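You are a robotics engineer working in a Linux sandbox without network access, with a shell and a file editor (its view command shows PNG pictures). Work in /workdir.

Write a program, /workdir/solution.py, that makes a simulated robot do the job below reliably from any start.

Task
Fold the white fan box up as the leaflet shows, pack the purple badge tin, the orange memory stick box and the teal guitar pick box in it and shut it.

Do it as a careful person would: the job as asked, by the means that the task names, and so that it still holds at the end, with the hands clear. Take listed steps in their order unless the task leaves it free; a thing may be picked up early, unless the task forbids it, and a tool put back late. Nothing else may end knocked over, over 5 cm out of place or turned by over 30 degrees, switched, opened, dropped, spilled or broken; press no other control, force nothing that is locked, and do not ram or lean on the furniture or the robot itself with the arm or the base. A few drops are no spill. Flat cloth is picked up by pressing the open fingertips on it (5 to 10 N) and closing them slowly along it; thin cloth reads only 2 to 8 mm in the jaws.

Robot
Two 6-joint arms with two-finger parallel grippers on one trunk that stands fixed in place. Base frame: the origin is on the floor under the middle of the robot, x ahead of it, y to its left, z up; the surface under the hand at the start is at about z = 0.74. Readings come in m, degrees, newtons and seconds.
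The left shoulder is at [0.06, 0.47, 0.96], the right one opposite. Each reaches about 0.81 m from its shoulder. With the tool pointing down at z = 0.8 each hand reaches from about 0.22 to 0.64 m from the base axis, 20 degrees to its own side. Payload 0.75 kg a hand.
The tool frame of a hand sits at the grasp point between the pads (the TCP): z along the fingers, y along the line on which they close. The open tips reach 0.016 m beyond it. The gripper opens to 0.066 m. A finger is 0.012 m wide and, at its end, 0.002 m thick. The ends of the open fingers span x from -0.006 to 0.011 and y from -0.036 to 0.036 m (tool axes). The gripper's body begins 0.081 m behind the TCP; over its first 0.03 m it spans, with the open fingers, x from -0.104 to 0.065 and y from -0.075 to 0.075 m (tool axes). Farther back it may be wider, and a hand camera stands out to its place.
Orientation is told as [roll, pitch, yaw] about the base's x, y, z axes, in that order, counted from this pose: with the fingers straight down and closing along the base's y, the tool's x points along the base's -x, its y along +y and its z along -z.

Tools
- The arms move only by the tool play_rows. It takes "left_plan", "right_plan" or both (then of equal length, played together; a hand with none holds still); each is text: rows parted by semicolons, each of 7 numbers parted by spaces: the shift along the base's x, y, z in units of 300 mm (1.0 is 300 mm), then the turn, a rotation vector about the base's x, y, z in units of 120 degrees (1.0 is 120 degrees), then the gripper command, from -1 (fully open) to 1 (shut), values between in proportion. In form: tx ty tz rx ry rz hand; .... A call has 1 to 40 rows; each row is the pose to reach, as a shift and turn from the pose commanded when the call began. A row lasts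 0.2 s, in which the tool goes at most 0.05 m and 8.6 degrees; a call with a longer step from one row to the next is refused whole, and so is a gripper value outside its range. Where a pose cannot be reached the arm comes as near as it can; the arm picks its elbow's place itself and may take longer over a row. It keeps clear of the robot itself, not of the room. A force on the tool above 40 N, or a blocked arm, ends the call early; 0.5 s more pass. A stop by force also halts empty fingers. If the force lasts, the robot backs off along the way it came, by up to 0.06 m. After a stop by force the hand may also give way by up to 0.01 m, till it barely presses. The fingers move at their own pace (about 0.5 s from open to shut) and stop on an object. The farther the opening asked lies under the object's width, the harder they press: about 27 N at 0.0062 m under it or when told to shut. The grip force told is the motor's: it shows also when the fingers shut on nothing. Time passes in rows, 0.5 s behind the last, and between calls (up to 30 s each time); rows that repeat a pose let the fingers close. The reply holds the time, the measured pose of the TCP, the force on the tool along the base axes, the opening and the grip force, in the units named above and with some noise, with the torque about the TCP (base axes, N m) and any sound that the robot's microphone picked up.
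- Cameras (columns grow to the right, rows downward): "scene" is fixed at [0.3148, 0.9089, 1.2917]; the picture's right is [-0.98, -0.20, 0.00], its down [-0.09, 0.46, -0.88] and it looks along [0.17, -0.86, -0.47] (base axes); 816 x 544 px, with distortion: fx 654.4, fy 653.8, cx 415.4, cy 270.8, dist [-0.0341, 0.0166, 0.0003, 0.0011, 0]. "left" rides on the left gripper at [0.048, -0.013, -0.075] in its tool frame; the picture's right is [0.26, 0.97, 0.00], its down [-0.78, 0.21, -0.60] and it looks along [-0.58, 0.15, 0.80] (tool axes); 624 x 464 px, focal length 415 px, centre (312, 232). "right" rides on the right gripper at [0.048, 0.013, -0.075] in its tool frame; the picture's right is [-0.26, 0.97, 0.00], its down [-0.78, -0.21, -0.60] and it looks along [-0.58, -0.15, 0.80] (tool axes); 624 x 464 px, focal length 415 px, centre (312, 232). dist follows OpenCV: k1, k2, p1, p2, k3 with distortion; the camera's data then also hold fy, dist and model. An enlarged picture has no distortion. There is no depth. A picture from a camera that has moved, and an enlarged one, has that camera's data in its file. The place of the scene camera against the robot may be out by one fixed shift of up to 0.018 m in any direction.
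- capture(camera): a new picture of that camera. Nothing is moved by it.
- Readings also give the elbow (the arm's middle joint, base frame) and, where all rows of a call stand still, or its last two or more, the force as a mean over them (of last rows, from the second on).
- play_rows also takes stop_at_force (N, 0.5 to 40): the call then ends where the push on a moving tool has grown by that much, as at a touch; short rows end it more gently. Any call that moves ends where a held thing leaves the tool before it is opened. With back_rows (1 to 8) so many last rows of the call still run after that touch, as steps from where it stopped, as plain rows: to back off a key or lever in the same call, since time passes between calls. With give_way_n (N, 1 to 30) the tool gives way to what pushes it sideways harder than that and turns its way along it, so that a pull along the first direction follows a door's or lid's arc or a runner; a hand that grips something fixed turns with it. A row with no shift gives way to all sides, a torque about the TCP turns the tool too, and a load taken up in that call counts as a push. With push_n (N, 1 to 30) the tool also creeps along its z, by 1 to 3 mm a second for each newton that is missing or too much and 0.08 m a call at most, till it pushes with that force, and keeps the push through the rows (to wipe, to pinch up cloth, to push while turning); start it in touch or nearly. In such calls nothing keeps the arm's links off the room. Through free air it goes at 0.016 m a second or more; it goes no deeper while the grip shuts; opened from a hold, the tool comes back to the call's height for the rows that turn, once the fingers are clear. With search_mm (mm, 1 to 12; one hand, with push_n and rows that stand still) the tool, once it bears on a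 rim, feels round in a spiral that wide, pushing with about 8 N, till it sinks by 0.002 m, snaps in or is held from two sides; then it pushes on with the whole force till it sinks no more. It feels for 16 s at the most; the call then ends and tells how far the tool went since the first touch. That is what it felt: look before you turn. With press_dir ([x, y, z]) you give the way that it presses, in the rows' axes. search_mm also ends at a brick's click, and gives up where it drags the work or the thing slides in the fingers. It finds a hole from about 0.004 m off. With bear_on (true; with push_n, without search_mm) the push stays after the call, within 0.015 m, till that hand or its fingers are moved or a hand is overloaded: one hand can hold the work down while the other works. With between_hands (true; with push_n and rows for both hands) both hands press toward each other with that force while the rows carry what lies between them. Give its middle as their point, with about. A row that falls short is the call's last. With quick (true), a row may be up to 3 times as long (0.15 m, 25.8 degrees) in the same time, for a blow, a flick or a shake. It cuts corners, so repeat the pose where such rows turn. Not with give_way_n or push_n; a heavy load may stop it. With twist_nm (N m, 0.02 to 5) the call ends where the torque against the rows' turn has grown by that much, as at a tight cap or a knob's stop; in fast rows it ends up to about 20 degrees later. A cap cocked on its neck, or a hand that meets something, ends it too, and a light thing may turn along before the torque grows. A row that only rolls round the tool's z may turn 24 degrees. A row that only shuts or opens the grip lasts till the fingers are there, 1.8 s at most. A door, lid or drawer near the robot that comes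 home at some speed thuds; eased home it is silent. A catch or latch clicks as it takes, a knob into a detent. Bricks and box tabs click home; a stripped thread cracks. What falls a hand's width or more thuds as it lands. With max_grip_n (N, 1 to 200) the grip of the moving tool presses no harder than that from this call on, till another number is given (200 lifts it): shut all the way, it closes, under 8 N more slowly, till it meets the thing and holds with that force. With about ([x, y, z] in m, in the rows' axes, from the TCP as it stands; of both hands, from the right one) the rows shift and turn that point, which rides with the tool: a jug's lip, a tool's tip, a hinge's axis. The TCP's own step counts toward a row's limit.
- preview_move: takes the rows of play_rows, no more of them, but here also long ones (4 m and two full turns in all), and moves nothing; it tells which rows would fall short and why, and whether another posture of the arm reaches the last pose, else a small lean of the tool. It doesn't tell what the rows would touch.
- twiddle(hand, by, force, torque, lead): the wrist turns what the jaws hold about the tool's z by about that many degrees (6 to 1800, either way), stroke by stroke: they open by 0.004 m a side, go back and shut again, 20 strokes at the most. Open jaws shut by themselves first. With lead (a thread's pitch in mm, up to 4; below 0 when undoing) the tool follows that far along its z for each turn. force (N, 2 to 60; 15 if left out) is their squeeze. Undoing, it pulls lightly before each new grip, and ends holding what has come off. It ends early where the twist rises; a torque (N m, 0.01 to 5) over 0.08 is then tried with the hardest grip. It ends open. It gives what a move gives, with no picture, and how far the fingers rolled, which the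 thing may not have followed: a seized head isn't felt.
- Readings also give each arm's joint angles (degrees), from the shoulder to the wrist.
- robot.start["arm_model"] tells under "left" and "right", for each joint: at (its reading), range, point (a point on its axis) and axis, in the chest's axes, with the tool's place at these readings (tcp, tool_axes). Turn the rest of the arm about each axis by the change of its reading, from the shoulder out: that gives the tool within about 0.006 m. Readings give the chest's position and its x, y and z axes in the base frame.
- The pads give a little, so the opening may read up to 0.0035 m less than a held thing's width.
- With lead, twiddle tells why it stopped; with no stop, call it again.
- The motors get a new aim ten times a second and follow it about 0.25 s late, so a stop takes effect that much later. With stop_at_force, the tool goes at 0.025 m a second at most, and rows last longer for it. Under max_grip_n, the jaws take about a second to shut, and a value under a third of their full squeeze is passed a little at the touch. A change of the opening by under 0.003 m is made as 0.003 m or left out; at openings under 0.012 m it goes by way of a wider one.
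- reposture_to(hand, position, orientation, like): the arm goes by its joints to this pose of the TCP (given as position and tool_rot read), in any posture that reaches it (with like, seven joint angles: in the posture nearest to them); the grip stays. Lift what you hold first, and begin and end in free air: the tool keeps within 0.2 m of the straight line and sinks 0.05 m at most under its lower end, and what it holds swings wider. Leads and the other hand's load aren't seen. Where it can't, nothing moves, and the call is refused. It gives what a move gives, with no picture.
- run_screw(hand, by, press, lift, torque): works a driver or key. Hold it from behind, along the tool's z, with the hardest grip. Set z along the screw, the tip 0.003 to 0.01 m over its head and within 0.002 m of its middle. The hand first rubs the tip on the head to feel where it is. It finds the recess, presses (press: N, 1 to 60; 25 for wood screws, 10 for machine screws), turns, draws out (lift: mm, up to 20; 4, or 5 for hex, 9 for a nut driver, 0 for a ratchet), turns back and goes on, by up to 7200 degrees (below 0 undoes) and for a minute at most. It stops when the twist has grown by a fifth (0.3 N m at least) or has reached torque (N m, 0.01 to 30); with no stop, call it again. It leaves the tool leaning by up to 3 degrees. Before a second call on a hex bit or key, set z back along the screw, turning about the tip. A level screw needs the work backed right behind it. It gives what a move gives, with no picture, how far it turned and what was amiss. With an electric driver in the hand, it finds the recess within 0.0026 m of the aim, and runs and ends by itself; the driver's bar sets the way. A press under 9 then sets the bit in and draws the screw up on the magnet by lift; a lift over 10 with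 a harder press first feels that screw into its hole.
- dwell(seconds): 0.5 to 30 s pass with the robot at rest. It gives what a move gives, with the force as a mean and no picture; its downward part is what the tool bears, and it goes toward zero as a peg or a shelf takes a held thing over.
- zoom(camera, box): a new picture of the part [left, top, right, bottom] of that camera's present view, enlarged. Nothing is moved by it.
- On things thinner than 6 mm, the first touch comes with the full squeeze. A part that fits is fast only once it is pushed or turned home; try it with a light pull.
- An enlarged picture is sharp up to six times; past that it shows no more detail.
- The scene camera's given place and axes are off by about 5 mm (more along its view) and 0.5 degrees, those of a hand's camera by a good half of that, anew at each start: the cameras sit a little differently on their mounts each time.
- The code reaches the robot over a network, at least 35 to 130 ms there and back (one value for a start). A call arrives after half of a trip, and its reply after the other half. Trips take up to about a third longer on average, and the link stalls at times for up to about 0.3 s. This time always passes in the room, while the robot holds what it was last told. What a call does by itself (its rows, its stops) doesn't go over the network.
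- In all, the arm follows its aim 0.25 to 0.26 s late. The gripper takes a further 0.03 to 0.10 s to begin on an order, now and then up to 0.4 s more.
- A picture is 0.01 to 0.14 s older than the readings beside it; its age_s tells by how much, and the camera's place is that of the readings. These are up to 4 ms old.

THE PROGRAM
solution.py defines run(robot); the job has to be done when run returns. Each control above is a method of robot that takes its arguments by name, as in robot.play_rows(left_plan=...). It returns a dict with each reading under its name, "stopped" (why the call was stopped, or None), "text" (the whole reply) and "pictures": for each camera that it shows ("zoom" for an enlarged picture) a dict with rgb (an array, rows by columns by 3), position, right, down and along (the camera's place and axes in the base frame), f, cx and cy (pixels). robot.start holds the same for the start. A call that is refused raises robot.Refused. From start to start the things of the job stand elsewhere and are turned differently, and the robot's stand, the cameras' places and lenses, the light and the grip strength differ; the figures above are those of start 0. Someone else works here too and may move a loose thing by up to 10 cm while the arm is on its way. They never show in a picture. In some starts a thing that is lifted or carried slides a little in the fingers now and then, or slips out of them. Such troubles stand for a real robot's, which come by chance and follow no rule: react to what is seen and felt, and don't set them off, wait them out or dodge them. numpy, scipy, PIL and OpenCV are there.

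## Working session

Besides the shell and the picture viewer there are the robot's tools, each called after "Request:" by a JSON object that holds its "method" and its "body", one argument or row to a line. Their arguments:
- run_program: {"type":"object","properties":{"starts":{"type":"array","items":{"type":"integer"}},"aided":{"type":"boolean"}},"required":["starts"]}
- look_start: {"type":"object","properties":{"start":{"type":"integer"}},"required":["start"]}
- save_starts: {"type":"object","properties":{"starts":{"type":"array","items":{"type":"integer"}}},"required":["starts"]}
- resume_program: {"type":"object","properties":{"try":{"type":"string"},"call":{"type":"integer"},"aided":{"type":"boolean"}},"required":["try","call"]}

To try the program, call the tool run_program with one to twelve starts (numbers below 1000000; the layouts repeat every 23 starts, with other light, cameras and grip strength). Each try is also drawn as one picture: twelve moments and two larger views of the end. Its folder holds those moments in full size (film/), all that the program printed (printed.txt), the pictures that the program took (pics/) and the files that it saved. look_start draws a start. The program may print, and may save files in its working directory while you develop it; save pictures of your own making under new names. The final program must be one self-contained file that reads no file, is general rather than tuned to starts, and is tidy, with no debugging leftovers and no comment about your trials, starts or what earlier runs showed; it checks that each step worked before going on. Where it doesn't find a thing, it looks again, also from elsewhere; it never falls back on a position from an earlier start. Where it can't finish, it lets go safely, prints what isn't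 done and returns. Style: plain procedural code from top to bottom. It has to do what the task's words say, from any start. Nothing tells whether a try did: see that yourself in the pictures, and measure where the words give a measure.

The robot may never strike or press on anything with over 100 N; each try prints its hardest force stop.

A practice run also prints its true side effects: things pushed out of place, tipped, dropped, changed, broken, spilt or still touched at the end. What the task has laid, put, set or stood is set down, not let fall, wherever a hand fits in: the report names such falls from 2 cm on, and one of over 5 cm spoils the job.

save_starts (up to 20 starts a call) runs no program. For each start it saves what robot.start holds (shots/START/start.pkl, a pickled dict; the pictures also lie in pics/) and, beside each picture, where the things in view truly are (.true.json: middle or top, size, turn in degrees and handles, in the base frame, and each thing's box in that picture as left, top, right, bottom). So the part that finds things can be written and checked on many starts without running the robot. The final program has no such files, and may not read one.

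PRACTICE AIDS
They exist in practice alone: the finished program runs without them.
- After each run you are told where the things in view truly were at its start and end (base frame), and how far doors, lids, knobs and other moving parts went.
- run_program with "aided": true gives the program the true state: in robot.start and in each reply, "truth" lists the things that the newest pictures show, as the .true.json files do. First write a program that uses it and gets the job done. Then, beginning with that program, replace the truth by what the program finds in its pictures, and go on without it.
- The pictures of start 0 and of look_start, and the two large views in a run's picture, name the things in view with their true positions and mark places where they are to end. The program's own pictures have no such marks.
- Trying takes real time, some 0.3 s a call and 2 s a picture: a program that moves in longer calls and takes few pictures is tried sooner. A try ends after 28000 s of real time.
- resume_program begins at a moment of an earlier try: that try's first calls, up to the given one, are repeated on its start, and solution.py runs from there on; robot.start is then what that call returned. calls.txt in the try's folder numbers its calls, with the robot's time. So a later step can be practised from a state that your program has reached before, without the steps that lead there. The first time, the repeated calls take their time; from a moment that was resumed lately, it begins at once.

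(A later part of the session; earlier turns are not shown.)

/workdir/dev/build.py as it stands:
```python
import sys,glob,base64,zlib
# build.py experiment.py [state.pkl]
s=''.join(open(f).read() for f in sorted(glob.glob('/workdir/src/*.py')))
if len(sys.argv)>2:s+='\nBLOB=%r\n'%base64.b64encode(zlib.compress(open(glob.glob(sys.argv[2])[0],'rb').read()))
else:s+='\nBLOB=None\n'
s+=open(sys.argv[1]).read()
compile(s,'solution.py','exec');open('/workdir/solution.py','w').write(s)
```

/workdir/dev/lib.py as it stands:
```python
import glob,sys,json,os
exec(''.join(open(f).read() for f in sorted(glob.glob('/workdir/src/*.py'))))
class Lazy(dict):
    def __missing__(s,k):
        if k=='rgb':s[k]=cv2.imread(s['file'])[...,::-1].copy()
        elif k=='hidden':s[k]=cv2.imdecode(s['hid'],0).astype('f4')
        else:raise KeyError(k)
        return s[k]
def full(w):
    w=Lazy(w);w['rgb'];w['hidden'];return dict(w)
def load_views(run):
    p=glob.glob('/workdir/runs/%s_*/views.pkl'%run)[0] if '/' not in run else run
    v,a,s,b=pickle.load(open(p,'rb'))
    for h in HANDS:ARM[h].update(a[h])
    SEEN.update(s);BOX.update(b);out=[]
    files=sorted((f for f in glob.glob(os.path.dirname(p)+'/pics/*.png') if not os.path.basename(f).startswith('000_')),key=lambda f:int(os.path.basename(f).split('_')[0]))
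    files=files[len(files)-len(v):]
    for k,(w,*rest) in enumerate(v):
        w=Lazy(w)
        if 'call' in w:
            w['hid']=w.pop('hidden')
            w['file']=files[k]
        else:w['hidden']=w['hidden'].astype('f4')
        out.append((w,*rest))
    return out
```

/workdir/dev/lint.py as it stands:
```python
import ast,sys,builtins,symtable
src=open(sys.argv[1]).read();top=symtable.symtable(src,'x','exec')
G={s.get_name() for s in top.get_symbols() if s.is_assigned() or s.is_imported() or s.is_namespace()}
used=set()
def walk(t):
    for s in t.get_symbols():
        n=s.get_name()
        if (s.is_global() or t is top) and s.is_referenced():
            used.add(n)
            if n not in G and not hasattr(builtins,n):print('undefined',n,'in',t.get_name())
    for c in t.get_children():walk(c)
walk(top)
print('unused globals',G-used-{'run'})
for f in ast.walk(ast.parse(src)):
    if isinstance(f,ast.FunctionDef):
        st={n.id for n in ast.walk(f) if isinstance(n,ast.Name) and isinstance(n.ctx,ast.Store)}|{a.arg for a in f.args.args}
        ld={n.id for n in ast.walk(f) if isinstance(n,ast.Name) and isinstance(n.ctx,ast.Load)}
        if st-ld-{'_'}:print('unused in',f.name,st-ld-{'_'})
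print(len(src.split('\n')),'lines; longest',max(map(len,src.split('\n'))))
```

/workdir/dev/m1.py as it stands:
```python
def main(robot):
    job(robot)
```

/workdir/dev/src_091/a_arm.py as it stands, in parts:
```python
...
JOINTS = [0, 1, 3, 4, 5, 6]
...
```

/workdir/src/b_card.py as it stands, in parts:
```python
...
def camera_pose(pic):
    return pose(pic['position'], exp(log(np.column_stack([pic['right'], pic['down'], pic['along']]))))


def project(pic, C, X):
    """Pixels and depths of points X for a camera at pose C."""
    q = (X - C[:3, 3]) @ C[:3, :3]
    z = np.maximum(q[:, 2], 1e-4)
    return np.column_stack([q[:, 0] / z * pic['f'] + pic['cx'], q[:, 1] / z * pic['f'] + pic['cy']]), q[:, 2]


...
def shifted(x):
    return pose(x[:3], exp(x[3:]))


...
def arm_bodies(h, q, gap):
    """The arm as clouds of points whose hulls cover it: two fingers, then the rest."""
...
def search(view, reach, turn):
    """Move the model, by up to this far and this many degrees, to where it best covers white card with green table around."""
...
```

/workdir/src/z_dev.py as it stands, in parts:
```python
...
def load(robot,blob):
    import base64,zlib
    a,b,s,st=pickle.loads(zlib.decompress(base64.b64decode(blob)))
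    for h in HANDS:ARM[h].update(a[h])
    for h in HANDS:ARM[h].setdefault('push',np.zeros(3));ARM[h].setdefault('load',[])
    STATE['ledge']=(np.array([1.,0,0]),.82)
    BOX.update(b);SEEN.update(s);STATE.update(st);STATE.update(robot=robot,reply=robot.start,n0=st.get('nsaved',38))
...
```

Request:
{"method": "resume_program", "body": {
  "try": "095_start14",
  "call": 178,
  "aided": true
}}

```text
start 14: the program ran to its end; ended at 1291 s after 596 calls; force stops 6, the hardest at 47 N; side effects: none; picture: runs/096_start14/film.png
truly, at the start (base frame, m): white fan box middle [0.319, 0.133, 0.741], turned -73.0 degrees; purple badge tin middle [0.589, -0.166, 0.758], turned 64.0 degrees; white fan box inside top [0.32, 0.134, 0.743], turned -73.0 degrees; orange memory stick box middle [0.539, -0.102, 0.757], turned 45.0 degrees; teal guitar pick box middle [0.468, -0.066, 0.757], turned 61.0 degrees; white fan box front wall middle [0.231, 0.107, 0.741], turned to -0.0 degrees (shut 90.0, open 0.0); white fan box wall top middle [0.206, 0.099, 0.741], turned to -0.0 degrees (shut 90.0, open 0.0); white fan box right front ear middle [0.26, 0.002, 0.741], turned to -0.0 degrees (shut 90.0, open 0.0); white fan box right side middle [0.35, 0.029, 0.741], turned to 0.0 degrees (shut 90.0, open 0.0); white fan box inner wall middle [0.182, 0.092, 0.741], turned to -0.0 degrees (shut 90.0, open 0.0); white fan box left front ear middle [0.197, 0.21, 0.741], turned to -0.0 degrees (shut 90.0, open 0.0); white fan box back wall middle [0.407, 0.16, 0.741], turned to -0.0 degrees (shut 90.0, open 0.0); white fan box left side middle [0.287, 0.238, 0.741], turned to 0.0 degrees (shut 90.0, open 0.0); white fan box right back ear middle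 [0.438, 0.055, 0.741], turned to 0.0 degrees (shut 90.0, open 0.0); brown goods board middle [0.533, -0.11, 0.744], turned 52.0 degrees; white fan box left back ear middle [0.375, 0.264, 0.741], turned to 0.0 degrees (shut 90.0, open 0.0)
truly, at the end (base frame, m): white fan box middle [0.356, 0.161, 0.741], turned -21.0 degrees; teal guitar pick box middle [0.382, 0.139, 0.751], turned 68.0 degrees; white fan box left back ear middle [0.323, 0.245, 0.764], turned to 89.3 degrees (shut 90.0, open 0.0); white fan box left lid wing middle [0.282, 0.194, 0.77], turned to 92.0 degrees (shut 90.0, open 0.0); white fan box back wall middle [0.382, 0.226, 0.764], turned to 87.1 degrees (shut 90.0, open 0.0); white fan box lid middle [0.359, 0.168, 0.787], turned to 92.3 degrees (shut 90.0, open 0.0); white fan box left side middle [0.275, 0.192, 0.764], turned to 89.1 degrees (shut 90.0, open 0.0); white fan box wall top middle [0.332, 0.099, 0.787], turned to 83.3 degrees (shut 90.0, open 0.0); white fan box left front ear middle [0.278, 0.12, 0.764], turned to 89.6 degrees (shut 90.0, open 0.0); white fan box lid flap middle [0.335, 0.107, 0.77], turned to 87.1 degrees (shut 90.0, open 0.0); white fan box right lid wing middle [0.433, 0.136, 0.77], turned to 93.1 degrees (shut 90.0, open 0.0); white fan box inner wall middle [0.334, 0.103, 0.765], turned to 95.7 degrees (shut 90.0, open 0.0); white fan box front wall middle [0.331, 0.096, 0.764], turned to 89.4 degrees (shut 90.0, open 0.0); white fan box right side middle [0.437, 0.129, 0.764], turned to 89.1 degrees (shut 90.0, open 0.0); white fan box right front ear middle [0.387, 0.078, 0.764], turned to 89.6 degrees (shut 90.0, open 0.0)
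truly, parts that move: white fan box front wall turns from 90 (shut) to 0 (open) degrees: -0 at the start, -0.1 to 91.1 on the way, 89.4 at the end; white fan box wall top turns from 90 (shut) to 0 (open) degrees: -0 at the start, -0 to 85.6 on the way, 83.3 at the end; white fan box right front ear turns from 90 (shut) to 0 (open) degrees: -0 at the start, -27.7 to 157.7 on the way, 89.6 at the end; white fan box right side turns from 90 (shut) to 0 (open) degrees: 0 at the start, 0 to 149.2 on the way, 89.1 at the end; white fan box inner wall turns from 90 (shut) to 0 (open) degrees: -0 at the start, -0 to 121.9 on the way, 95.7 at the end; white fan box left front ear turns from 90 (shut) to 0 (open) degrees: -0 at the start, -28.3 to 154.7 on the way, 89.6 at the end; white fan box back wall turns from 90 (shut) to 0 (open) degrees: -0 at the start, -0.5 to 90.6 on the way, 87.1 at the end; white fan box left side turns from 90 (shut) to 0 (open) degrees: 0 at the start, 0 to 149.4 on the way, 89.1 at the end
5 4] err [-3 1 0] F [-14 4 31] gap 49/9N
ENDED stopped in row 1 (left hand): the force on the tool passed its limit a
  mt 0.76/2 sv 0.80 [70.] tk=20 |pe 3 1 -0.5 TRUE beR=83(86) T=83(87)
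r0.97/1 r0.88/0 tk 20>85 rm25 an24 (57/10) t1154 tk=73 @[-2 -2] | tip [3 219 4] err [0 3 2] F [-8 5 27] gap 45/8N
  mt 0.74/1 sv 0.80 [76.] tk=26 |pe 4 2 -0.6 TRUE T=83(87)
r0.84/1 r0.90/0 tk 26>85 rm25 an26 (57/9) t1170 tk=95 @[-2 -1] | tip [0 216 4] err [-2 -3 -1] F [-9 2 25] gap 36/0N
  mt 0.77/2 sv 0.76 [78.] tk=46 |pe 3 0 0.3 TRUE T=83(87)
r0.89/0 r0.82/0 tk 46>104 rm25 an33 (47/1) t1187 tk=118 @[-3 -0] | tip [1 209 4] err [-2 -3 -1] F [-10 3 24] gap 30/0N
  mt 0.80/2 sv 0.82 [68.] tk=60 |pe 3 1 0.0 TRUE T=83(87)
== fold_tuck t1193 box 358 164 -22 tk=61
SAVED t8 call 729
r0.76/2 steady rm9 z49.2 sh[-1 -2] t1208 @[-4 -0] | tip [-28 -68 46] err [1 1 2] F [0 -2 17] gap 10/3N
r0.96/2 lifted rm21 gap 43 t1218 Lid=14 tk=51 @[-2 0] | tip [43 84 184] err [1 3 1] F [-8 6 3] gap 2/24N
  mt 0.73/1 sv 0.77 [156.] B=26 |pe 3 2 0.1 TRUE T=83(87) Lid=0(4)
  lk 223 first -62 B=27 Lid=2 |pe 3 2 0.1 TRUE T=83(87)
SAVED sL call 747
lid rm18 side 1 t1239 B=91 Lid=44 @[-3 -2] | tip [-21 36 81] err [2 7 -1] F [7 4 -3] gap 61/0N
off t1242 B=91 Lid=44 @[-4 -4] | tip [-28 -80 32] err [1 -2 -4] F [-0 -9 3] gap 0/16N
lid -2.0 t1243 B=91 Lid=60 @[-5 -6] | tip [-22 23 71] err [0 2 -1] F [0 2 5] gap 62/0N
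at tuck t1246 B=91 Lid=60 @[-5 -6] | tip [-29 -79 99] err [-1 -2 -5] F [-0 -9 1] gap 0/16N
turned t1248 B=90 Lid=62 tk=112 @[-5 -6] | tip [-29 -53 80] err [0 -1 -3] F [-1 -13 2] gap 0/16N
in t1251 B=90 Lid=76 tk=110 @[-5 -5] | tip [-28 -60 53] err [0 -0 -2] F [1 6 -0] gap 0/17N
-2.0 t1251 B=90 Lid=76 tk=110 @[-5 -5] | tip [-23 18 59] err [-0 1 0] F [-5 3 6] gap 62/1N
out t1253 B=90 Lid=77 tk=97 @[-5 -6] | tip [-23 17 58] err [-0 1 -0] F [-3 2 4] gap 62/0N
down t1255 B=88 Lid=90 tk=89 @[-5 -6] | tip [-23 17 49] err [-0 2 -2] F [-3 1 5] gap 62/0N
  mt 0.79/6 sv 0.75 [25.] B=88 |pe 5 0 0.0 TRUE sL=89(92) beL=89(82) T=83(88) tk=89(92) beR=89(84)
  lk 82 first 82 B=89 Lid=90 tk=90 |pe 5 0 0.0 TRUE sL=89(92) beL=89(82) T=83(88) beR=89(84)
pressed t1274 @[-4 -1] | tip [-2 -39 49] err [-2 1 1] F [-4 3 21] gap 49/0N
  mt 0.78/1 sv 0.81 [92.] B=87 |pe 4 3 -0.1 TRUE sL=89(93) T=83(88) tk=87(90) beL=89(82)
  lk 121 first 121 B=89 Lid=90 tk=90 |pe 4 3 -0.1 TRUE sL=89(93) T=83(88) tk=87(90) beL=89(82)
== shut t1279 box 356 161 -21 beL=89 B=87 Lid=92 tk=87
SAVED t9 call 768
The box is folded, packed and shut.
```

```bash
cd /workdir; cp -r src dev/src_096; python3 dev/build.py dev/m1.py; python3 dev/lint.py solution.py | grep undefined
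```

```text
(no output)
```

Request:
{"method": "run_program", "body": {
  "starts": [19,20,21,22]
}}

```text
start 19: the program ran to its end; ended at 1187 s after 693 calls; force stops 2, the hardest at 40 N; side effects: none; picture: runs/097_start19/film.png
truly, at the start (base frame, m): white fan box middle [0.355, 0.093, 0.741], turned -80.0 degrees; purple badge tin middle [0.318, -0.175, 0.758], turned -101.0 degrees; white fan box inside top [0.357, 0.094, 0.743], turned -80.0 degrees; orange memory stick box middle [0.382, -0.223, 0.757], turned -120.0 degrees; teal guitar pick box middle [0.46, -0.239, 0.757], turned -104.0 degrees; white fan box front wall middle [0.265, 0.078, 0.741], turned to -0.0 degrees (shut 90.0, open 0.0); white fan box left side middle [0.337, 0.201, 0.741], turned to 0.0 degrees (shut 90.0, open 0.0); white fan box back wall middle [0.446, 0.109, 0.741], turned to -0.0 degrees (shut 90.0, open 0.0); white fan box wall top middle [0.239, 0.074, 0.741], turned to -0.0 degrees (shut 90.0, open 0.0); white fan box left front ear middle [0.244, 0.185, 0.741], turned to -0.0 degrees (shut 90.0, open 0.0); white fan box right side middle [0.373, -0.014, 0.741], turned to 0.0 degrees (shut 90.0, open 0.0); white fan box inner wall middle [0.214, 0.069, 0.741], turned to -0.0 degrees (shut 90.0, open 0.0); white fan box left back ear middle [0.427, 0.216, 0.741], turned to 0.0 degrees (shut 90.0, open 0.0); brown goods board middle [0.386, -0.214, 0.744], turned -113.0 degrees; white fan box right front ear middle [0.28, -0.03, 0.741], turned to -0.0 degrees (shut 90.0, open 0.0); white fan box right back ear middle [0.463, 0.001, 0.741], turned to 0.0 degrees (shut 90.0, open 0.0)
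truly, at the end (base frame, m): white fan box middle [0.391, 0.177, 0.741], turned -19.0 degrees; white fan box inside top [0.392, 0.179, 0.743], turned -19.0 degrees; white fan box left back ear middle [0.354, 0.259, 0.764], turned to 89.4 degrees (shut 90.0, open 0.0); white fan box left lid wing middle [0.316, 0.207, 0.768], turned to 91.8 degrees (shut 90.0, open 0.0); white fan box left side middle [0.309, 0.205, 0.764], turned to 89.5 degrees (shut 90.0, open 0.0); white fan box back wall middle [0.414, 0.244, 0.764], turned to 87.3 degrees (shut 90.0, open 0.0); white fan box lid middle [0.394, 0.184, 0.785], turned to 93.8 degrees (shut 90.0, open 0.0); white fan box wall top middle [0.37, 0.115, 0.787], turned to 81.9 degrees (shut 90.0, open 0.0); white fan box lid flap middle [0.373, 0.122, 0.766], turned to 85.8 degrees (shut 90.0, open 0.0); white fan box inner wall middle [0.371, 0.118, 0.765], turned to 97.1 degrees (shut 90.0, open 0.0); white fan box front wall middle [0.369, 0.111, 0.764], turned to 89.4 degrees (shut 90.0, open 0.0); white fan box right lid wing middle [0.47, 0.156, 0.768], turned to 92.0 degrees (shut 90.0, open 0.0); white fan box right side middle [0.474, 0.149, 0.764], turned to 89.4 degrees (shut 90.0, open 0.0); brown goods board middle [0.386, -0.214, 0.744], turned -113.0 degrees
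truly, parts that move: white fan box front wall turns from 90 (shut) to 0 (open) degrees: -0 at the start, -0.1 to 91.2 on the way, 89.4 at the end; white fan box left side turns from 90 (shut) to 0 (open) degrees: 0 at the start, 0 to 148.4 on the way, 89.5 at the end; white fan box back wall turns from 90 (shut) to 0 (open) degrees: -0 at the start, -0.2 to 90.6 on the way, 87.3 at the end; white fan box wall top turns from 90 (shut) to 0 (open) degrees: -0 at the start, -0 to 85.1 on the way, 81.9 at the end; white fan box left front ear turns from 90 (shut) to 0 (open) degrees: -0 at the start, -25.6 to 155.5 on the way, 89.6 at the end; white fan box right side turns from 90 (shut) to 0 (open) degrees: 0 at the start, 0 to 148.2 on the way, 89.4 at the end; white fan box inner wall turns from 90 (shut) to 0 (open) degrees: -0 at the start, -0 to 121.8 on the way, 97.1 at the end; white fan box left back ear turns from 90 (shut) to 0 (open) degrees: 0 at the start, -25.8 to 156.9 on the way, 89.4 at the end
The box is folded, packed and shut.

start 20: the program ran to its end; ended at 1344 s after 771 calls; force stops 6, the hardest at 41 N; side effects: none; picture: runs/097_start20/film.png
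truly, at the start (base frame, m): white fan box middle [0.386, 0.081, 0.741], turned 6.0 degrees; purple badge tin middle [0.352, -0.321, 0.758], turned 16.0 degrees; white fan box inside top [0.386, 0.082, 0.743], turned 6.0 degrees; orange memory stick box middle [0.367, -0.242, 0.757], turned -3.0 degrees; teal guitar pick box middle [0.347, -0.165, 0.757], turned 13.0 degrees; brown goods board middle [0.357, -0.243, 0.744], turned 4.0 degrees; white fan box left side middle [0.277, 0.068, 0.741], turned to 0.0 degrees (shut 90.0, open 0.0); white fan box left front ear middle [0.288, -0.025, 0.741], turned to -0.0 degrees (shut 90.0, open 0.0); white fan box front wall middle [0.396, -0.011, 0.741], turned to -0.0 degrees (shut 90.0, open 0.0); white fan box left back ear middle [0.267, 0.159, 0.741], turned to 0.0 degrees (shut 90.0, open 0.0); white fan box wall top middle [0.399, -0.036, 0.741], turned to -0.0 degrees (shut 90.0, open 0.0); white fan box inner wall middle [0.402, -0.062, 0.741], turned to 0.0 degrees (shut 90.0, open 0.0); white fan box back wall middle [0.375, 0.172, 0.741], turned to -0.0 degrees (shut 90.0, open 0.0); white fan box left lid wing middle [0.267, 0.249, 0.741], turned to 0.0 degrees (shut 90.0, open 0.0); white fan box right side middle [0.494, 0.093, 0.741], turned to 0.0 degrees (shut 90.0, open 0.0); yellow kids t-shirt middle [0.633, -0.386, 0.772], its own corners (two of the hem, then the upper outer ends) [[0.554, -0.39, 0.741], [0.626, -0.382, 0.741], [0.682, -0.484, 0.741], [0.578, -0.309, 0.741]], the middle of its top edge [0.717, -0.408, 0.745], 20% lying open
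truly, at the end (base frame, m): white fan box middle [0.38, 0.168, 0.741], turned -20.0 degrees; white fan box inside top [0.381, 0.169, 0.743], turned -20.0 degrees; white fan box left back ear middle [0.345, 0.25, 0.764], turned to 89.4 degrees (shut 90.0, open 0.0); white fan box left lid wing middle [0.305, 0.199, 0.768], turned to 93.0 degrees (shut 90.0, open 0.0); white fan box left side middle [0.299, 0.197, 0.764], turned to 89.7 degrees (shut 90.0, open 0.0); white fan box back wall middle [0.404, 0.234, 0.764], turned to 87.3 degrees (shut 90.0, open 0.0); white fan box lid middle [0.383, 0.174, 0.785], turned to 93.9 degrees (shut 90.0, open 0.0); white fan box wall top middle [0.358, 0.106, 0.787], turned to 80.7 degrees (shut 90.0, open 0.0); white fan box lid flap middle [0.361, 0.113, 0.766], turned to 85.7 degrees (shut 90.0, open 0.0); white fan box inner wall middle [0.359, 0.109, 0.765], turned to 98.3 degrees (shut 90.0, open 0.0); white fan box right lid wing middle [0.458, 0.145, 0.768], turned to 93.5 degrees (shut 90.0, open 0.0); white fan box front wall middle [0.357, 0.102, 0.764], turned to 89.4 degrees (shut 90.0, open 0.0); white fan box right side middle [0.462, 0.139, 0.764], turned to 89.7 degrees (shut 90.0, open 0.0); brown goods board middle [0.357, -0.243, 0.744], turned 4.0 degrees
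truly, parts that move: white fan box left side turns from 90 (shut) to 0 (open) degrees: 0 at the start, 0 to 148.6 on the way, 89.7 at the end; white fan box left front ear turns from 90 (shut) to 0 (open) degrees: -0 at the start, -25.7 to 154.5 on the way, 89.6 at the end; white fan box front wall turns from 90 (shut) to 0 (open) degrees: -0 at the start, -0.1 to 90.6 on the way, 89.4 at the end; white fan box left back ear turns from 90 (shut) to 0 (open) degrees: 0 at the start, -25.9 to 154.3 on the way, 89.4 at the end; white fan box wall top turns from 90 (shut) to 0 (open) degrees: -0 at the start, -0 to 83.8 on the way, 80.7 at the end; white fan box inner wall turns from 90 (shut) to 0 (open) degrees: 0 at the start, 0 to 119 on the way, 98.3 at the end; white fan box back wall turns from 90 (shut) to 0 (open) degrees: -0 at the start, -1 to 90.6 on the way, 87.3 at the end; white fan box left lid wing turns from 90 (shut) to 0 (open) degrees: 0 at the start, 0 to 169 on the way, 93 at the end
The box is folded, packed and shut.

start 21: the program ran to its end; ended at 381 s after 216 calls; force stops 1, the hardest at 40 N; side effects: none; picture: runs/097_start21/film.png
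truly, at the start (base frame, m): white fan box middle [0.343, 0.154, 0.741], turned -34.0 degrees; purple badge tin middle [0.622, -0.128, 0.758], turned 74.0 degrees; white fan box inside top [0.344, 0.155, 0.743], turned -34.0 degrees; orange memory stick box middle [0.562, -0.074, 0.757], turned 55.0 degrees; teal guitar pick box middle [0.486, -0.051, 0.757], turned 71.0 degrees; white fan box back wall middle [0.394, 0.23, 0.741], turned to -0.0 degrees (shut 90.0, open 0.0); white fan box right side middle [0.434, 0.094, 0.741], turned to 0.0 degrees (shut 90.0, open 0.0); white fan box right back ear middle [0.484, 0.17, 0.741], turned to 0.0 degrees (shut 90.0, open 0.0); white fan box left side middle [0.252, 0.214, 0.741], turned to 0.0 degrees (shut 90.0, open 0.0); white fan box front wall middle [0.292, 0.078, 0.741], turned to -0.0 degrees (shut 90.0, open 0.0); white fan box left back ear middle [0.303, 0.29, 0.741], turned to 0.0 degrees (shut 90.0, open 0.0); white fan box lid middle [0.442, 0.303, 0.741], turned to -0.0 degrees (shut 90.0, open 0.0); white fan box wall top middle [0.278, 0.056, 0.741], turned to -0.0 degrees (shut 90.0, open 0.0); white fan box right front ear middle [0.382, 0.015, 0.741], turned to -0.0 degrees (shut 90.0, open 0.0); white fan box right lid wing middle [0.526, 0.25, 0.741], turned to 0.0 degrees (shut 90.0, open 0.0); white fan box left front ear middle [0.2, 0.136, 0.741], turned to -0.0 degrees (shut 90.0, open 0.0)
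truly, at the end (base frame, m): white fan box middle [0.379, 0.34, 0.742], turned 161.0 degrees; purple badge tin middle [0.622, -0.128, 0.758], turned 74.0 degrees; white fan box inside top [0.379, 0.338, 0.743], turned 161.0 degrees; orange memory stick box middle [0.562, -0.074, 0.757], turned 55.0 degrees; teal guitar pick box middle [0.486, -0.051, 0.757], turned 71.0 degrees; white fan box right side middle [0.296, 0.368, 0.764], turned to 86.1 degrees (shut 90.0, open 0.0); white fan box right back ear middle [0.261, 0.284, 0.764], turned to -13.5 degrees (shut 90.0, open 0.0); white fan box right front ear middle [0.319, 0.459, 0.764], turned to -13.3 degrees (shut 90.0, open 0.0); white fan box back wall middle [0.35, 0.253, 0.742], turned to -0.1 degrees (shut 90.0, open 0.0); white fan box left side middle [0.463, 0.311, 0.764], turned to 84.5 degrees (shut 90.0, open 0.0); white fan box front wall middle [0.408, 0.427, 0.742], turned to 0.0 degrees (shut 90.0, open 0.0); white fan box left back ear middle [0.437, 0.224, 0.764], turned to -7.7 degrees (shut 90.0, open 0.0); white fan box wall top middle [0.417, 0.451, 0.742], turned to -0.0 degrees (shut 90.0, open 0.0); white fan box right lid wing middle [0.228, 0.2, 0.742], turned to 0.1 degrees (shut 90.0, open 0.0); white fan box left front ear middle [0.497, 0.399, 0.764], turned to -7.6 degrees (shut 90.0, open 0.0); white fan box inner wall middle [0.425, 0.475, 0.742], turned to -0.0 degrees (shut 90.0, open 0.0)
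truly, parts that move: white fan box back wall turns from 90 (shut) to 0 (open) degrees: -0 at the start, -0.2 to 0.1 on the way, -0.1 at the end; white fan box right side turns from 90 (shut) to 0 (open) degrees: 0 at the start, 0 to 150.9 on the way, 86.1 at the end; white fan box right back ear turns from 90 (shut) to 0 (open) degrees: 0 at the start, -34.7 to 0.1 on the way, -13.5 at the end; white fan box left side turns from 90 (shut) to 0 (open) degrees: 0 at the start, 0 to 147.8 on the way, 84.5 at the end; white fan box front wall turns from 90 (shut) to 0 (open) degrees: -0 at the start, -0 to 0.3 on the way, 0 at the end; white fan box left back ear turns from 90 (shut) to 0 (open) degrees: 0 at the start, -23.5 to 0 on the way, -7.7 at the end; white fan box lid turns from 90 (shut) to 0 (open) degrees: -0 at the start, -0.1 to -0 on the way, 0 at the end; white fan box wall top turns from 90 (shut) to 0 (open) degrees: -0 at the start, -0 to -0 on the way, -0 at the end
Stopped: the right arm is blocked. Not done: fold ears, crease front, fold front, pack goods, fold wings, fold tuck, shut.

start 22: the program ran to its end; ended at 1206 s after 746 calls; force stops 4, the hardest at 42 N; side effects: none; picture: runs/097_start22/film.png
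truly, at the start (base frame, m): white fan box middle [0.347, 0.109, 0.741], turned -84.0 degrees; purple badge tin middle [0.35, -0.123, 0.758], turned -177.0 degrees; white fan box inside top [0.348, 0.109, 0.743], turned -84.0 degrees; orange memory stick box middle [0.319, -0.197, 0.757], turned 164.0 degrees; teal guitar pick box middle [0.322, -0.277, 0.757], turned -180.0 degrees; brown goods board middle [0.329, -0.199, 0.744], turned 171.0 degrees; white fan box right side middle [0.359, 0.001, 0.741], turned to 0.0 degrees (shut 90.0, open 0.0); white fan box right front ear middle [0.265, -0.01, 0.741], turned to -0.0 degrees (shut 90.0, open 0.0); white fan box front wall middle [0.255, 0.099, 0.741], turned to -0.0 degrees (shut 90.0, open 0.0); white fan box right back ear middle [0.449, 0.011, 0.741], turned to 0.0 degrees (shut 90.0, open 0.0); white fan box back wall middle [0.438, 0.119, 0.741], turned to -0.0 degrees (shut 90.0, open 0.0); white fan box wall top middle [0.23, 0.096, 0.741], turned to -0.0 degrees (shut 90.0, open 0.0); white fan box inner wall middle [0.204, 0.093, 0.741], turned to -0.0 degrees (shut 90.0, open 0.0); white fan box left side middle [0.334, 0.218, 0.741], turned to 0.0 degrees (shut 90.0, open 0.0); yellow kids t-shirt middle [0.633, -0.336, 0.772], its own corners (two of the hem, then the upper outer ends) [[0.554, -0.34, 0.741], [0.626, -0.332, 0.741], [0.682, -0.434, 0.741], [0.578, -0.259, 0.741]], the middle of its top edge [0.717, -0.358, 0.745], 20% lying open; white fan box right lid wing middle [0.538, 0.031, 0.741], turned to 0.0 degrees (shut 90.0, open 0.0)
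truly, at the end (base frame, m): white fan box middle [0.378, 0.187, 0.741], turned -19.0 degrees; white fan box inside top [0.379, 0.188, 0.743], turned -19.0 degrees; white fan box left back ear middle [0.341, 0.269, 0.764], turned to 89.4 degrees (shut 90.0, open 0.0); white fan box left lid wing middle [0.302, 0.217, 0.769], turned to 90.1 degrees (shut 90.0, open 0.0); white fan box left side middle [0.296, 0.214, 0.764], turned to 89.2 degrees (shut 90.0, open 0.0); white fan box lid middle [0.381, 0.193, 0.786], turned to 93.4 degrees (shut 90.0, open 0.0); white fan box back wall middle [0.401, 0.253, 0.764], turned to 87.2 degrees (shut 90.0, open 0.0); white fan box right back ear middle [0.458, 0.23, 0.764], turned to 89.4 degrees (shut 90.0, open 0.0); white fan box wall top middle [0.358, 0.124, 0.787], turned to 83.8 degrees (shut 90.0, open 0.0); white fan box lid flap middle [0.36, 0.132, 0.767], turned to 85.1 degrees (shut 90.0, open 0.0); white fan box inner wall middle [0.359, 0.127, 0.765], turned to 96.3 degrees (shut 90.0, open 0.0); white fan box front wall middle [0.356, 0.121, 0.764], turned to 89.4 degrees (shut 90.0, open 0.0); white fan box right lid wing middle [0.457, 0.165, 0.769], turned to 93.5 degrees (shut 90.0, open 0.0); white fan box right side middle [0.461, 0.159, 0.764], turned to 89.2 degrees (shut 90.0, open 0.0)
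truly, parts that move: white fan box right side turns from 90 (shut) to 0 (open) degrees: 0 at the start, 0 to 149 on the way, 89.2 at the end; white fan box right front ear turns from 90 (shut) to 0 (open) degrees: -0 at the start, -27.5 to 157.5 on the way, 89.6 at the end; white fan box front wall turns from 90 (shut) to 0 (open) degrees: -0 at the start, -0.2 to 90.7 on the way, 89.4 at the end; white fan box right back ear turns from 90 (shut) to 0 (open) degrees: 0 at the start, -27.7 to 155.4 on the way, 89.4 at the end; white fan box back wall turns from 90 (shut) to 0 (open) degrees: -0 at the start, -1.1 to 90.6 on the way, 87.2 at the end; white fan box wall top turns from 90 (shut) to 0 (open) degrees: -0 at the start, -0 to 85.2 on the way, 83.8 at the end; white fan box inner wall turns from 90 (shut) to 0 (open) degrees: -0 at the start, -0 to 123.1 on the way, 96.3 at the end; white fan box left side turns from 90 (shut) to 0 (open) degrees: 0 at the start, 0 to 145.5 on the way, 89.2 at the end
The box is folded, packed and shut.
```

```bash
cd /workdir; cut -c1-190 runs/097_start21/log.txt | sed -n '1,6p;/== raise_sides/,$p' | head -60; python3 - <<'E'
import pickle,numpy as np
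np.set_printoptions(precision=3,suppress=True)
C=pickle.load(open('runs/097_start21/calls.pkl','rb'))
for c,hs,txt,pl,op in C[-18:]:print(c,pl,hs['right'][0][:3,3],hs['right'][1][:3,3],[l[:200] for l in txt.split('\n') if l.startswith(('stopped','heard','right hand','right_joint','right_elb'))])
E
```

```text
ledge 44 0.8700000000000001
blank None 367 0.8501362397820164
left 0.79 [-0.   -0.08 -0.04 -0.24 -1.05  1.85] [-0.57  0.28  4.37  2.15  0.83  0.8 ]
scene 0.89 [10.96  1.24 -0.05 -3.31 -6.02 -0.59]
== get_ready t60
SAVED t1 call 23
== raise_sides t330
SAVED t2 call 184
r0.78/2 wall t338 | tip [-86 1 23] err [0 1 0] F [-1 5 -2] gap 2/29N
carried rm25 t344 | tip [-92 1 80] err [0 1 -3] F [-1 1 -4] gap 28/0N
  mt 0.67/2 0.67/2 0.66/2 sv 0.67 [] 
brought t346
  mt 0.89/1 sv 0.86 [30. 47. 24. 29.] feL=-8 feR=-13 beL=-7 beR=-14
ENDED None
NOT THERE right 0
ENDED None
NOT THERE right 0
ENDED None
NOT THERE right 0
Stopped: the right arm is blocked. Not done: fold ears, crease front, fold front, pack goods, fold wings, fold tuck, shut.
Traceback (most recent call last):
  File "solution.py", line 2001, in job
    step()
    ~~~~^^
  File "solution.py", line 1825, in fold_ears
    do(calibrate_right)
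    ~~^^^^^^^^^^^^^^^^^
  File "solution.py", line 1743, in do
    result = step(*args, **options)
  File "solution.py", line 928, in calibrate_right
    calibrate('right', (.1, .24), 7)
    ~~~~~~~~~^^^^^^^^^^^^^^^^^^^^^^^
  File "solution.py", line 908, in calibrate
    travel(h, chosen.pop(int(np.argmin([np.abs(q - ARM[h]['q']).max() for q in chosen]))), OPEN, .08)
    ~~~~~~^^^^^^^^^^^^^^^^^^^^^^^^^^^^^^^^^^^^^^^^^^^^^^^^^^^^^^^^^^^^^^^^^^^^^^^^^^^^^^^^^^^^^^^^^^^
  File "solution.py", line 405, in travel
    raise Stuck('the %s arm is blocked' % h)
<run_path>.Stuck: the right arm is blocked
SAVED tX call 208
SAVED state call 216
190 ['left'] [ 0.326 -0.352  1.174] [ 0.328 -0.353  1.169] ['right_joint angles: [28.5, -18.3, 0.0, 89.1, -7.3, 96.0, 27.0]', 'right_elbow: [0.0269, -0.4877, 1.2638]']
191 ['left'] [ 0.326 -0.352  1.174] [ 0.328 -0.353  1.169] ['right_joint angles: [28.5, -18.3, 0.0, 89.1, -7.3, 96.0, 27.0]', 'right_elbow: [0.0269, -0.4877, 1.2638]']
192 ['left'] [ 0.326 -0.352  1.174] [ 0.328 -0.353  1.169] ['right_joint angles: [28.5, -18.3, 0.0, 89.1, -7.3, 96.0, 27.0]', 'right_elbow: [0.0269, -0.4877, 1.2638]']
195 ['left'] [ 0.326 -0.352  1.174] [ 0.328 -0.353  1.169] ['right_joint angles: [28.5, -18.3, 0.0, 89.1, -7.3, 96.0, 27.0]', 'right_elbow: [0.0269, -0.4877, 1.2638]']
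198 ['right'] [0.169 0.032 0.965] [0.171 0.025 0.956] ['right_joint angles: [75.9, 20.7, 0.0, 83.0, 4.4, 60.8, 34.3]', 'right_elbow: [0.0989, -0.3128, 1.219]']
200 ['right'] [0.171 0.029 0.979] [0.17  0.026 0.958] ['right_joint angles: [75.9, 20.8, 0.0, 82.6, 4.7, 61.0, 34.3]', 'right_elbow: [0.0999, -0.313, 1.219]']
202 ['right'] [0.198 0.122 0.866] [0.206 0.115 0.861] ['right_joint angles: [87.8, 55.0, 0.0, 47.8, -39.8, 75.0, -9.3]', 'right_elbow: [0.0709, -0.19, 1.0831]', "right hand out of reach, approached as far as the arm can: row 13 (row 13: the arm would meet the robot's body; short by 0.005 m and 3.0 degrees)"]
203 ['right'] [0.206 0.121 0.881] [0.216 0.114 0.871] ['right_joint angles: [87.4, 55.5, 0.0, 45.7, -41.6, 77.3, -11.8]', 'right_elbow: [0.073, -0.1889, 1.0811]']
205 ['right'] [0.208 0.12  0.864] [0.204 0.12  0.863] ['right_joint angles: [88.6, 56.1, 0.0, 46.1, -41.8, 75.7, -10.9]', 'right_elbow: [0.067, -0.188, 1.0779]', "right hand out of reach, approached as far as the arm can: row 2 (row 2: the arm would meet the robot's body; short by 0.018 m and 0.0 degrees)"]
206 ['right'] [0.209 0.12  0.926] [0.206 0.116 0.9  ] ['right_joint angles: [88.4, 53.3, 0.0, 44.4, -41.3, 79.3, -14.5]', 'right_elbow: [0.0679, -0.194, 1.091]']
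208 ['right'] [0.21  0.117 0.864] [0.204 0.119 0.863] ['right_joint angles: [88.6, 56.2, 0.0, 46.0, -41.8, 76.0, -11.4]', 'right_elbow: [0.0672, -0.1881, 1.077]', "right hand out of reach, approached as far as the arm can: row 3 (row 3: the arm would meet the robot's body; short by 0.018 m and 0.0 degrees)"]
209 ['left'] [0.21  0.117 0.864] [0.204 0.119 0.863] ['right_joint angles: [88.6, 56.2, 0.0, 46.0, -41.8, 76.0, -11.4]', 'right_elbow: [0.0672, -0.1881, 1.077]']
210 ['left'] [0.21  0.117 0.864] [0.204 0.119 0.862] ['right_joint angles: [88.6, 56.2, 0.0, 46.0, -41.8, 75.9, -11.4]', 'right_elbow: [0.0672, -0.1881, 1.077]']
211 ['left'] [0.21  0.117 0.864] [0.203 0.119 0.862] ['right_joint angles: [88.6, 56.2, 0.0, 46.2, -41.9, 75.8, -11.3]', 'right_elbow: [0.0672, -0.1881, 1.077]']
212 ['right'] [0.205 0.122 0.871] [0.204 0.119 0.863] ['right_joint angles: [88.6, 56.2, 0.0, 45.9, -41.8, 76.0, -11.7]', 'right_elbow: [0.0672, -0.1881, 1.077]']
213 ['right'] [0.203 0.122 0.937] [0.201 0.121 0.908] ['right_joint angles: [88.9, 54.0, 0.0, 41.6, -41.0, 80.9, -16.2]', 'right_elbow: [0.0649, -0.192, 1.0879]']
214 ['right'] [ 0.327 -0.352  1.174] [ 0.327 -0.347  1.169] ['right_joint angles: [30.3, -18.0, 0.0, 88.9, -8.2, 95.9, 28.3]', 'right_elbow: [0.029, -0.488, 1.264]']
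216 ['right'] [ 0.332 -0.349  1.174] [ 0.331 -0.349  1.168] ['right_joint angles: [28.9, -17.3, 0.0, 88.4, -7.2, 96.1, 27.4]', 'right_elbow: [0.032, -0.4858, 1.2641]']
```

```bash
cd /workdir; grep -h -c ENDED runs/09[1-7]*/log.txt | tr '\n' ' '; python3 - <<'E'
import pickle,numpy as np,glob,re
np.set_printoptions(precision=3,suppress=True)
for f in sorted(glob.glob('runs/09[1-7]*/calls.pkl')):
    C=pickle.load(open(f,'rb'));out=[]
    for c,hs,txt,pl,op in C:
        for l in txt.split('\n'):
            if 'out of reach' in l:out.append((c,l[:5],re.sub(r'.*?\(','',l,count=1)[:90]))
    if out and '095_start14' not in f:print(f,len(out),out[:4])
E
```

```text
3 0 11 1 6 5 1 4 2 4 2 4 3 5 2 5 4 0 38 3 1 17 6 10 6 6 runs/091_start12/calls.pkl 3 [(712, 'right', 'row 26: the arm would meet the other arm; short by 0.013 m and 4.0 degrees)'), (713, 'right', 'row 1: the arm would meet the other arm; short by 0.005 m and 0.0 degrees)'), (714, 'right', 'row 2: the arm would meet the other arm; short by 0.016 m and 7.0 degrees)')]
runs/092_start14/calls.pkl 1 [(8, 'left ', "row 9: the arm would meet the robot's body; short by 0.003 m and 1.0 degrees)")]
runs/096_start14/calls.pkl 12 [(212, 'right', "row 2: the arm would meet the robot's body; short by 0.007 m and 1.0 degrees)"), (228, 'right', "row 2: the arm would meet the robot's body; short by 0.007 m and 1.0 degrees)"), (244, 'right', "row 2: the arm would meet the robot's body; short by 0.007 m and 1.0 degrees)"), (260, 'right', "row 2: the arm would meet the robot's body; short by 0.007 m and 1.0 degrees)")]
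runs/097_start21/calls.pkl 3 [(202, 'right', "row 13: the arm would meet the robot's body; short by 0.005 m and 3.0 degrees)"), (205, 'right', "row 2: the arm would meet the robot's body; short by 0.018 m and 0.0 degrees)"), (208, 'right', "row 3: the arm would meet the robot's body; short by 0.018 m and 0.0 degrees)")]
runs/097_start22/calls.pkl 1 [(14, 'left ', "row 19: the arm would meet the robot's body; short by 0.003 m and 0.0 degrees)")]
```

```bash
cd /workdir; cat > dev/t1.py <<'E'
exec(open('/workdir/dev/lib.py').read())
import re
st=pickle.load(open('shots/14/start.pkl','rb'));pic=st['pictures']['scene']
im=pic['rgb'][...,::-1].copy();im=(255*(im/255.)**.5).astype('u1')
a=cv2.resize(im[330:450,0:160],None,fx=5,fy=5,interpolation=cv2.INTER_CUBIC);b=cv2.resize(im[160:280,280:440],None,fx=5,fy=5,interpolation=cv2.INTER_CUBIC)
cv2.imwrite('dev/v.png',np.hstack([a,b]))
E
python3 dev/t1.py
```

```text
(no output)
```

View /workdir/dev/v.png

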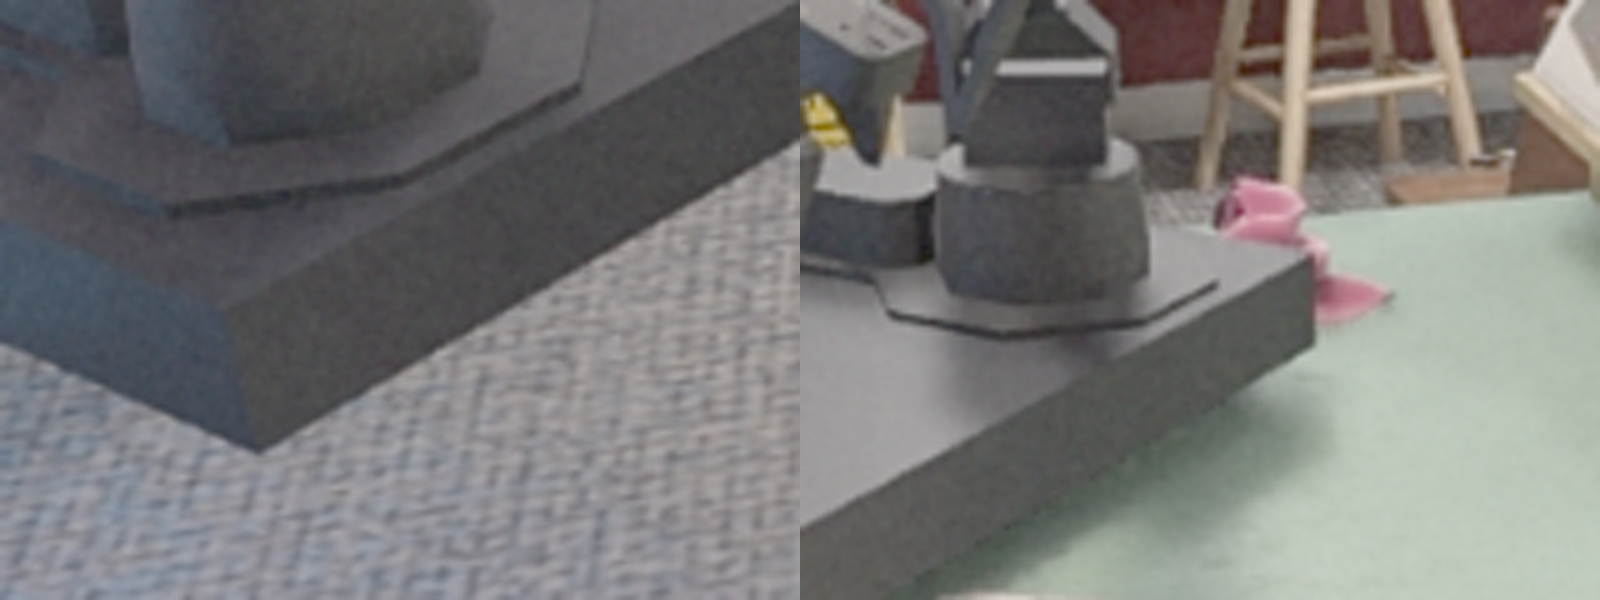

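```bash
cd /workdir; cat > dev/t1.py <<'E'
exec(open('/workdir/dev/lib.py').read())
import re
st=pickle.load(open('shots/14/start.pkl','rb'));pic=st['pictures']['scene'];print({k:v for k,v in pic.items() if k!='rgb'})
C=camera_pose(pic)@shifted(np.array([-3.19,-2.1,8.72,1.24,6.71,4.81])/1000)
px=np.array([(45.6,391.6),(51.6,420.4),(382.4,211),(382.4,229)])
K=np.array([[pic['f'],0,pic['cx']],[0,pic['f'],pic['cy']],[0,0,1.]])
if 'dist' in pic:px=cv2.undistortPoints(px[:,None],K,np.array(pic['dist']),P=K)[:,0]
f=lambda x:(project(pic,C,np.array([(x[0],-x[1],x[2]),(x[0],-x[1],x[3]),(x[0],x[1],x[2]),(x[0],x[1],x[3])]))[0]-px).ravel()
r=least_squares(f,[.17,.6,.88,.8]);print(r.x.round(3).tolist(),r.fun)
load_views('runs/097_start21/views.pkl')
from scipy.spatial import ConvexHull
def gap(h,q,g,x,z):
    out=[]
    for b in arm_bodies(h,q,g)[:7]:
        i=np.array([(a,c) for a in range(len(b)) for c in range(a)]);P=np.vstack([b[i[:,0]]*t+b[i[:,1]]*(1-t) for t in np.linspace(0,1,9)])
        d=np.maximum(P[:,0]-x,0)**2+np.maximum(P[:,2]-z,0)**2;out.append(np.sqrt(d.min()))
    return np.array(out)*1000
for f in sorted(glob.glob('runs/09[2-7]*/calls.pkl')):
    n=0
    for c,hs,txt,pl,op in pickle.load(open(f,'rb')):
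        m=re.search(r"(\w+) hand out of reach.*robot's body",txt)
        if m and n<3:
            n+=1;h=m[1];q=np.array(eval(re.search(h+r'_joint angles: (.*)',txt)[1]))[JOINTS]
            print(f[5:16],c,h,gap(h,q,float(re.search(h+r'_finger_gap: (.*)',txt)[1]),r.x[0],r.x[2]).round())
E
python3 dev/t1.py
```

```text
{'position': array([ 1.3 , -1.26,  1.54]), 'right': array([0.88, 0.48, 0.  ]), 'down': array([ 0.19, -0.35, -0.92]), 'along': array([-0.44,  0.81, -0.39]), 'f': 711.7, 'cx': 415.4, 'cy': 270.8, 'fy': 711.1, 'dist': array([-0.03,  0.02,  0.  ,  0.  ,  0.  ]), 'model': 'radial', 'age_s': 0.068}
[0.175, 0.602, 0.834, 0.772] [-0.05  1.    0.93  0.54 -0.95 -1.54 -0.57 -1.18]
092_start14 8 left [  0.  37.  57.  69. 103.  96. 170.]
095_start14 8 left [  0.  37.  57.  69. 104.  97. 171.]
095_start14 211 right [72. 44. 20. 93.  0. 32. 69.]
095_start14 212 right [72. 44. 20. 93.  0. 32. 69.]
096_start14 212 right [ 74.  44.  25. 100.  16.  41.  96.]
096_start14 228 right [ 78.  48.  29. 104.  16.  45.  97.]
096_start14 244 right [ 80.  50.  31. 106.  17.  47.  98.]
097_start21 202 right [ 71.   0.  40.  68.  77.  82. 153.]
097_start21 205 right [ 70.   0.  38.  69.  73.  81. 150.]
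097_start21 208 right [ 70.   0.  38.  69.  72.  80. 150.]
097_start22 14 left [ 70.   0.  28.  29.  77.  63. 140.]
```

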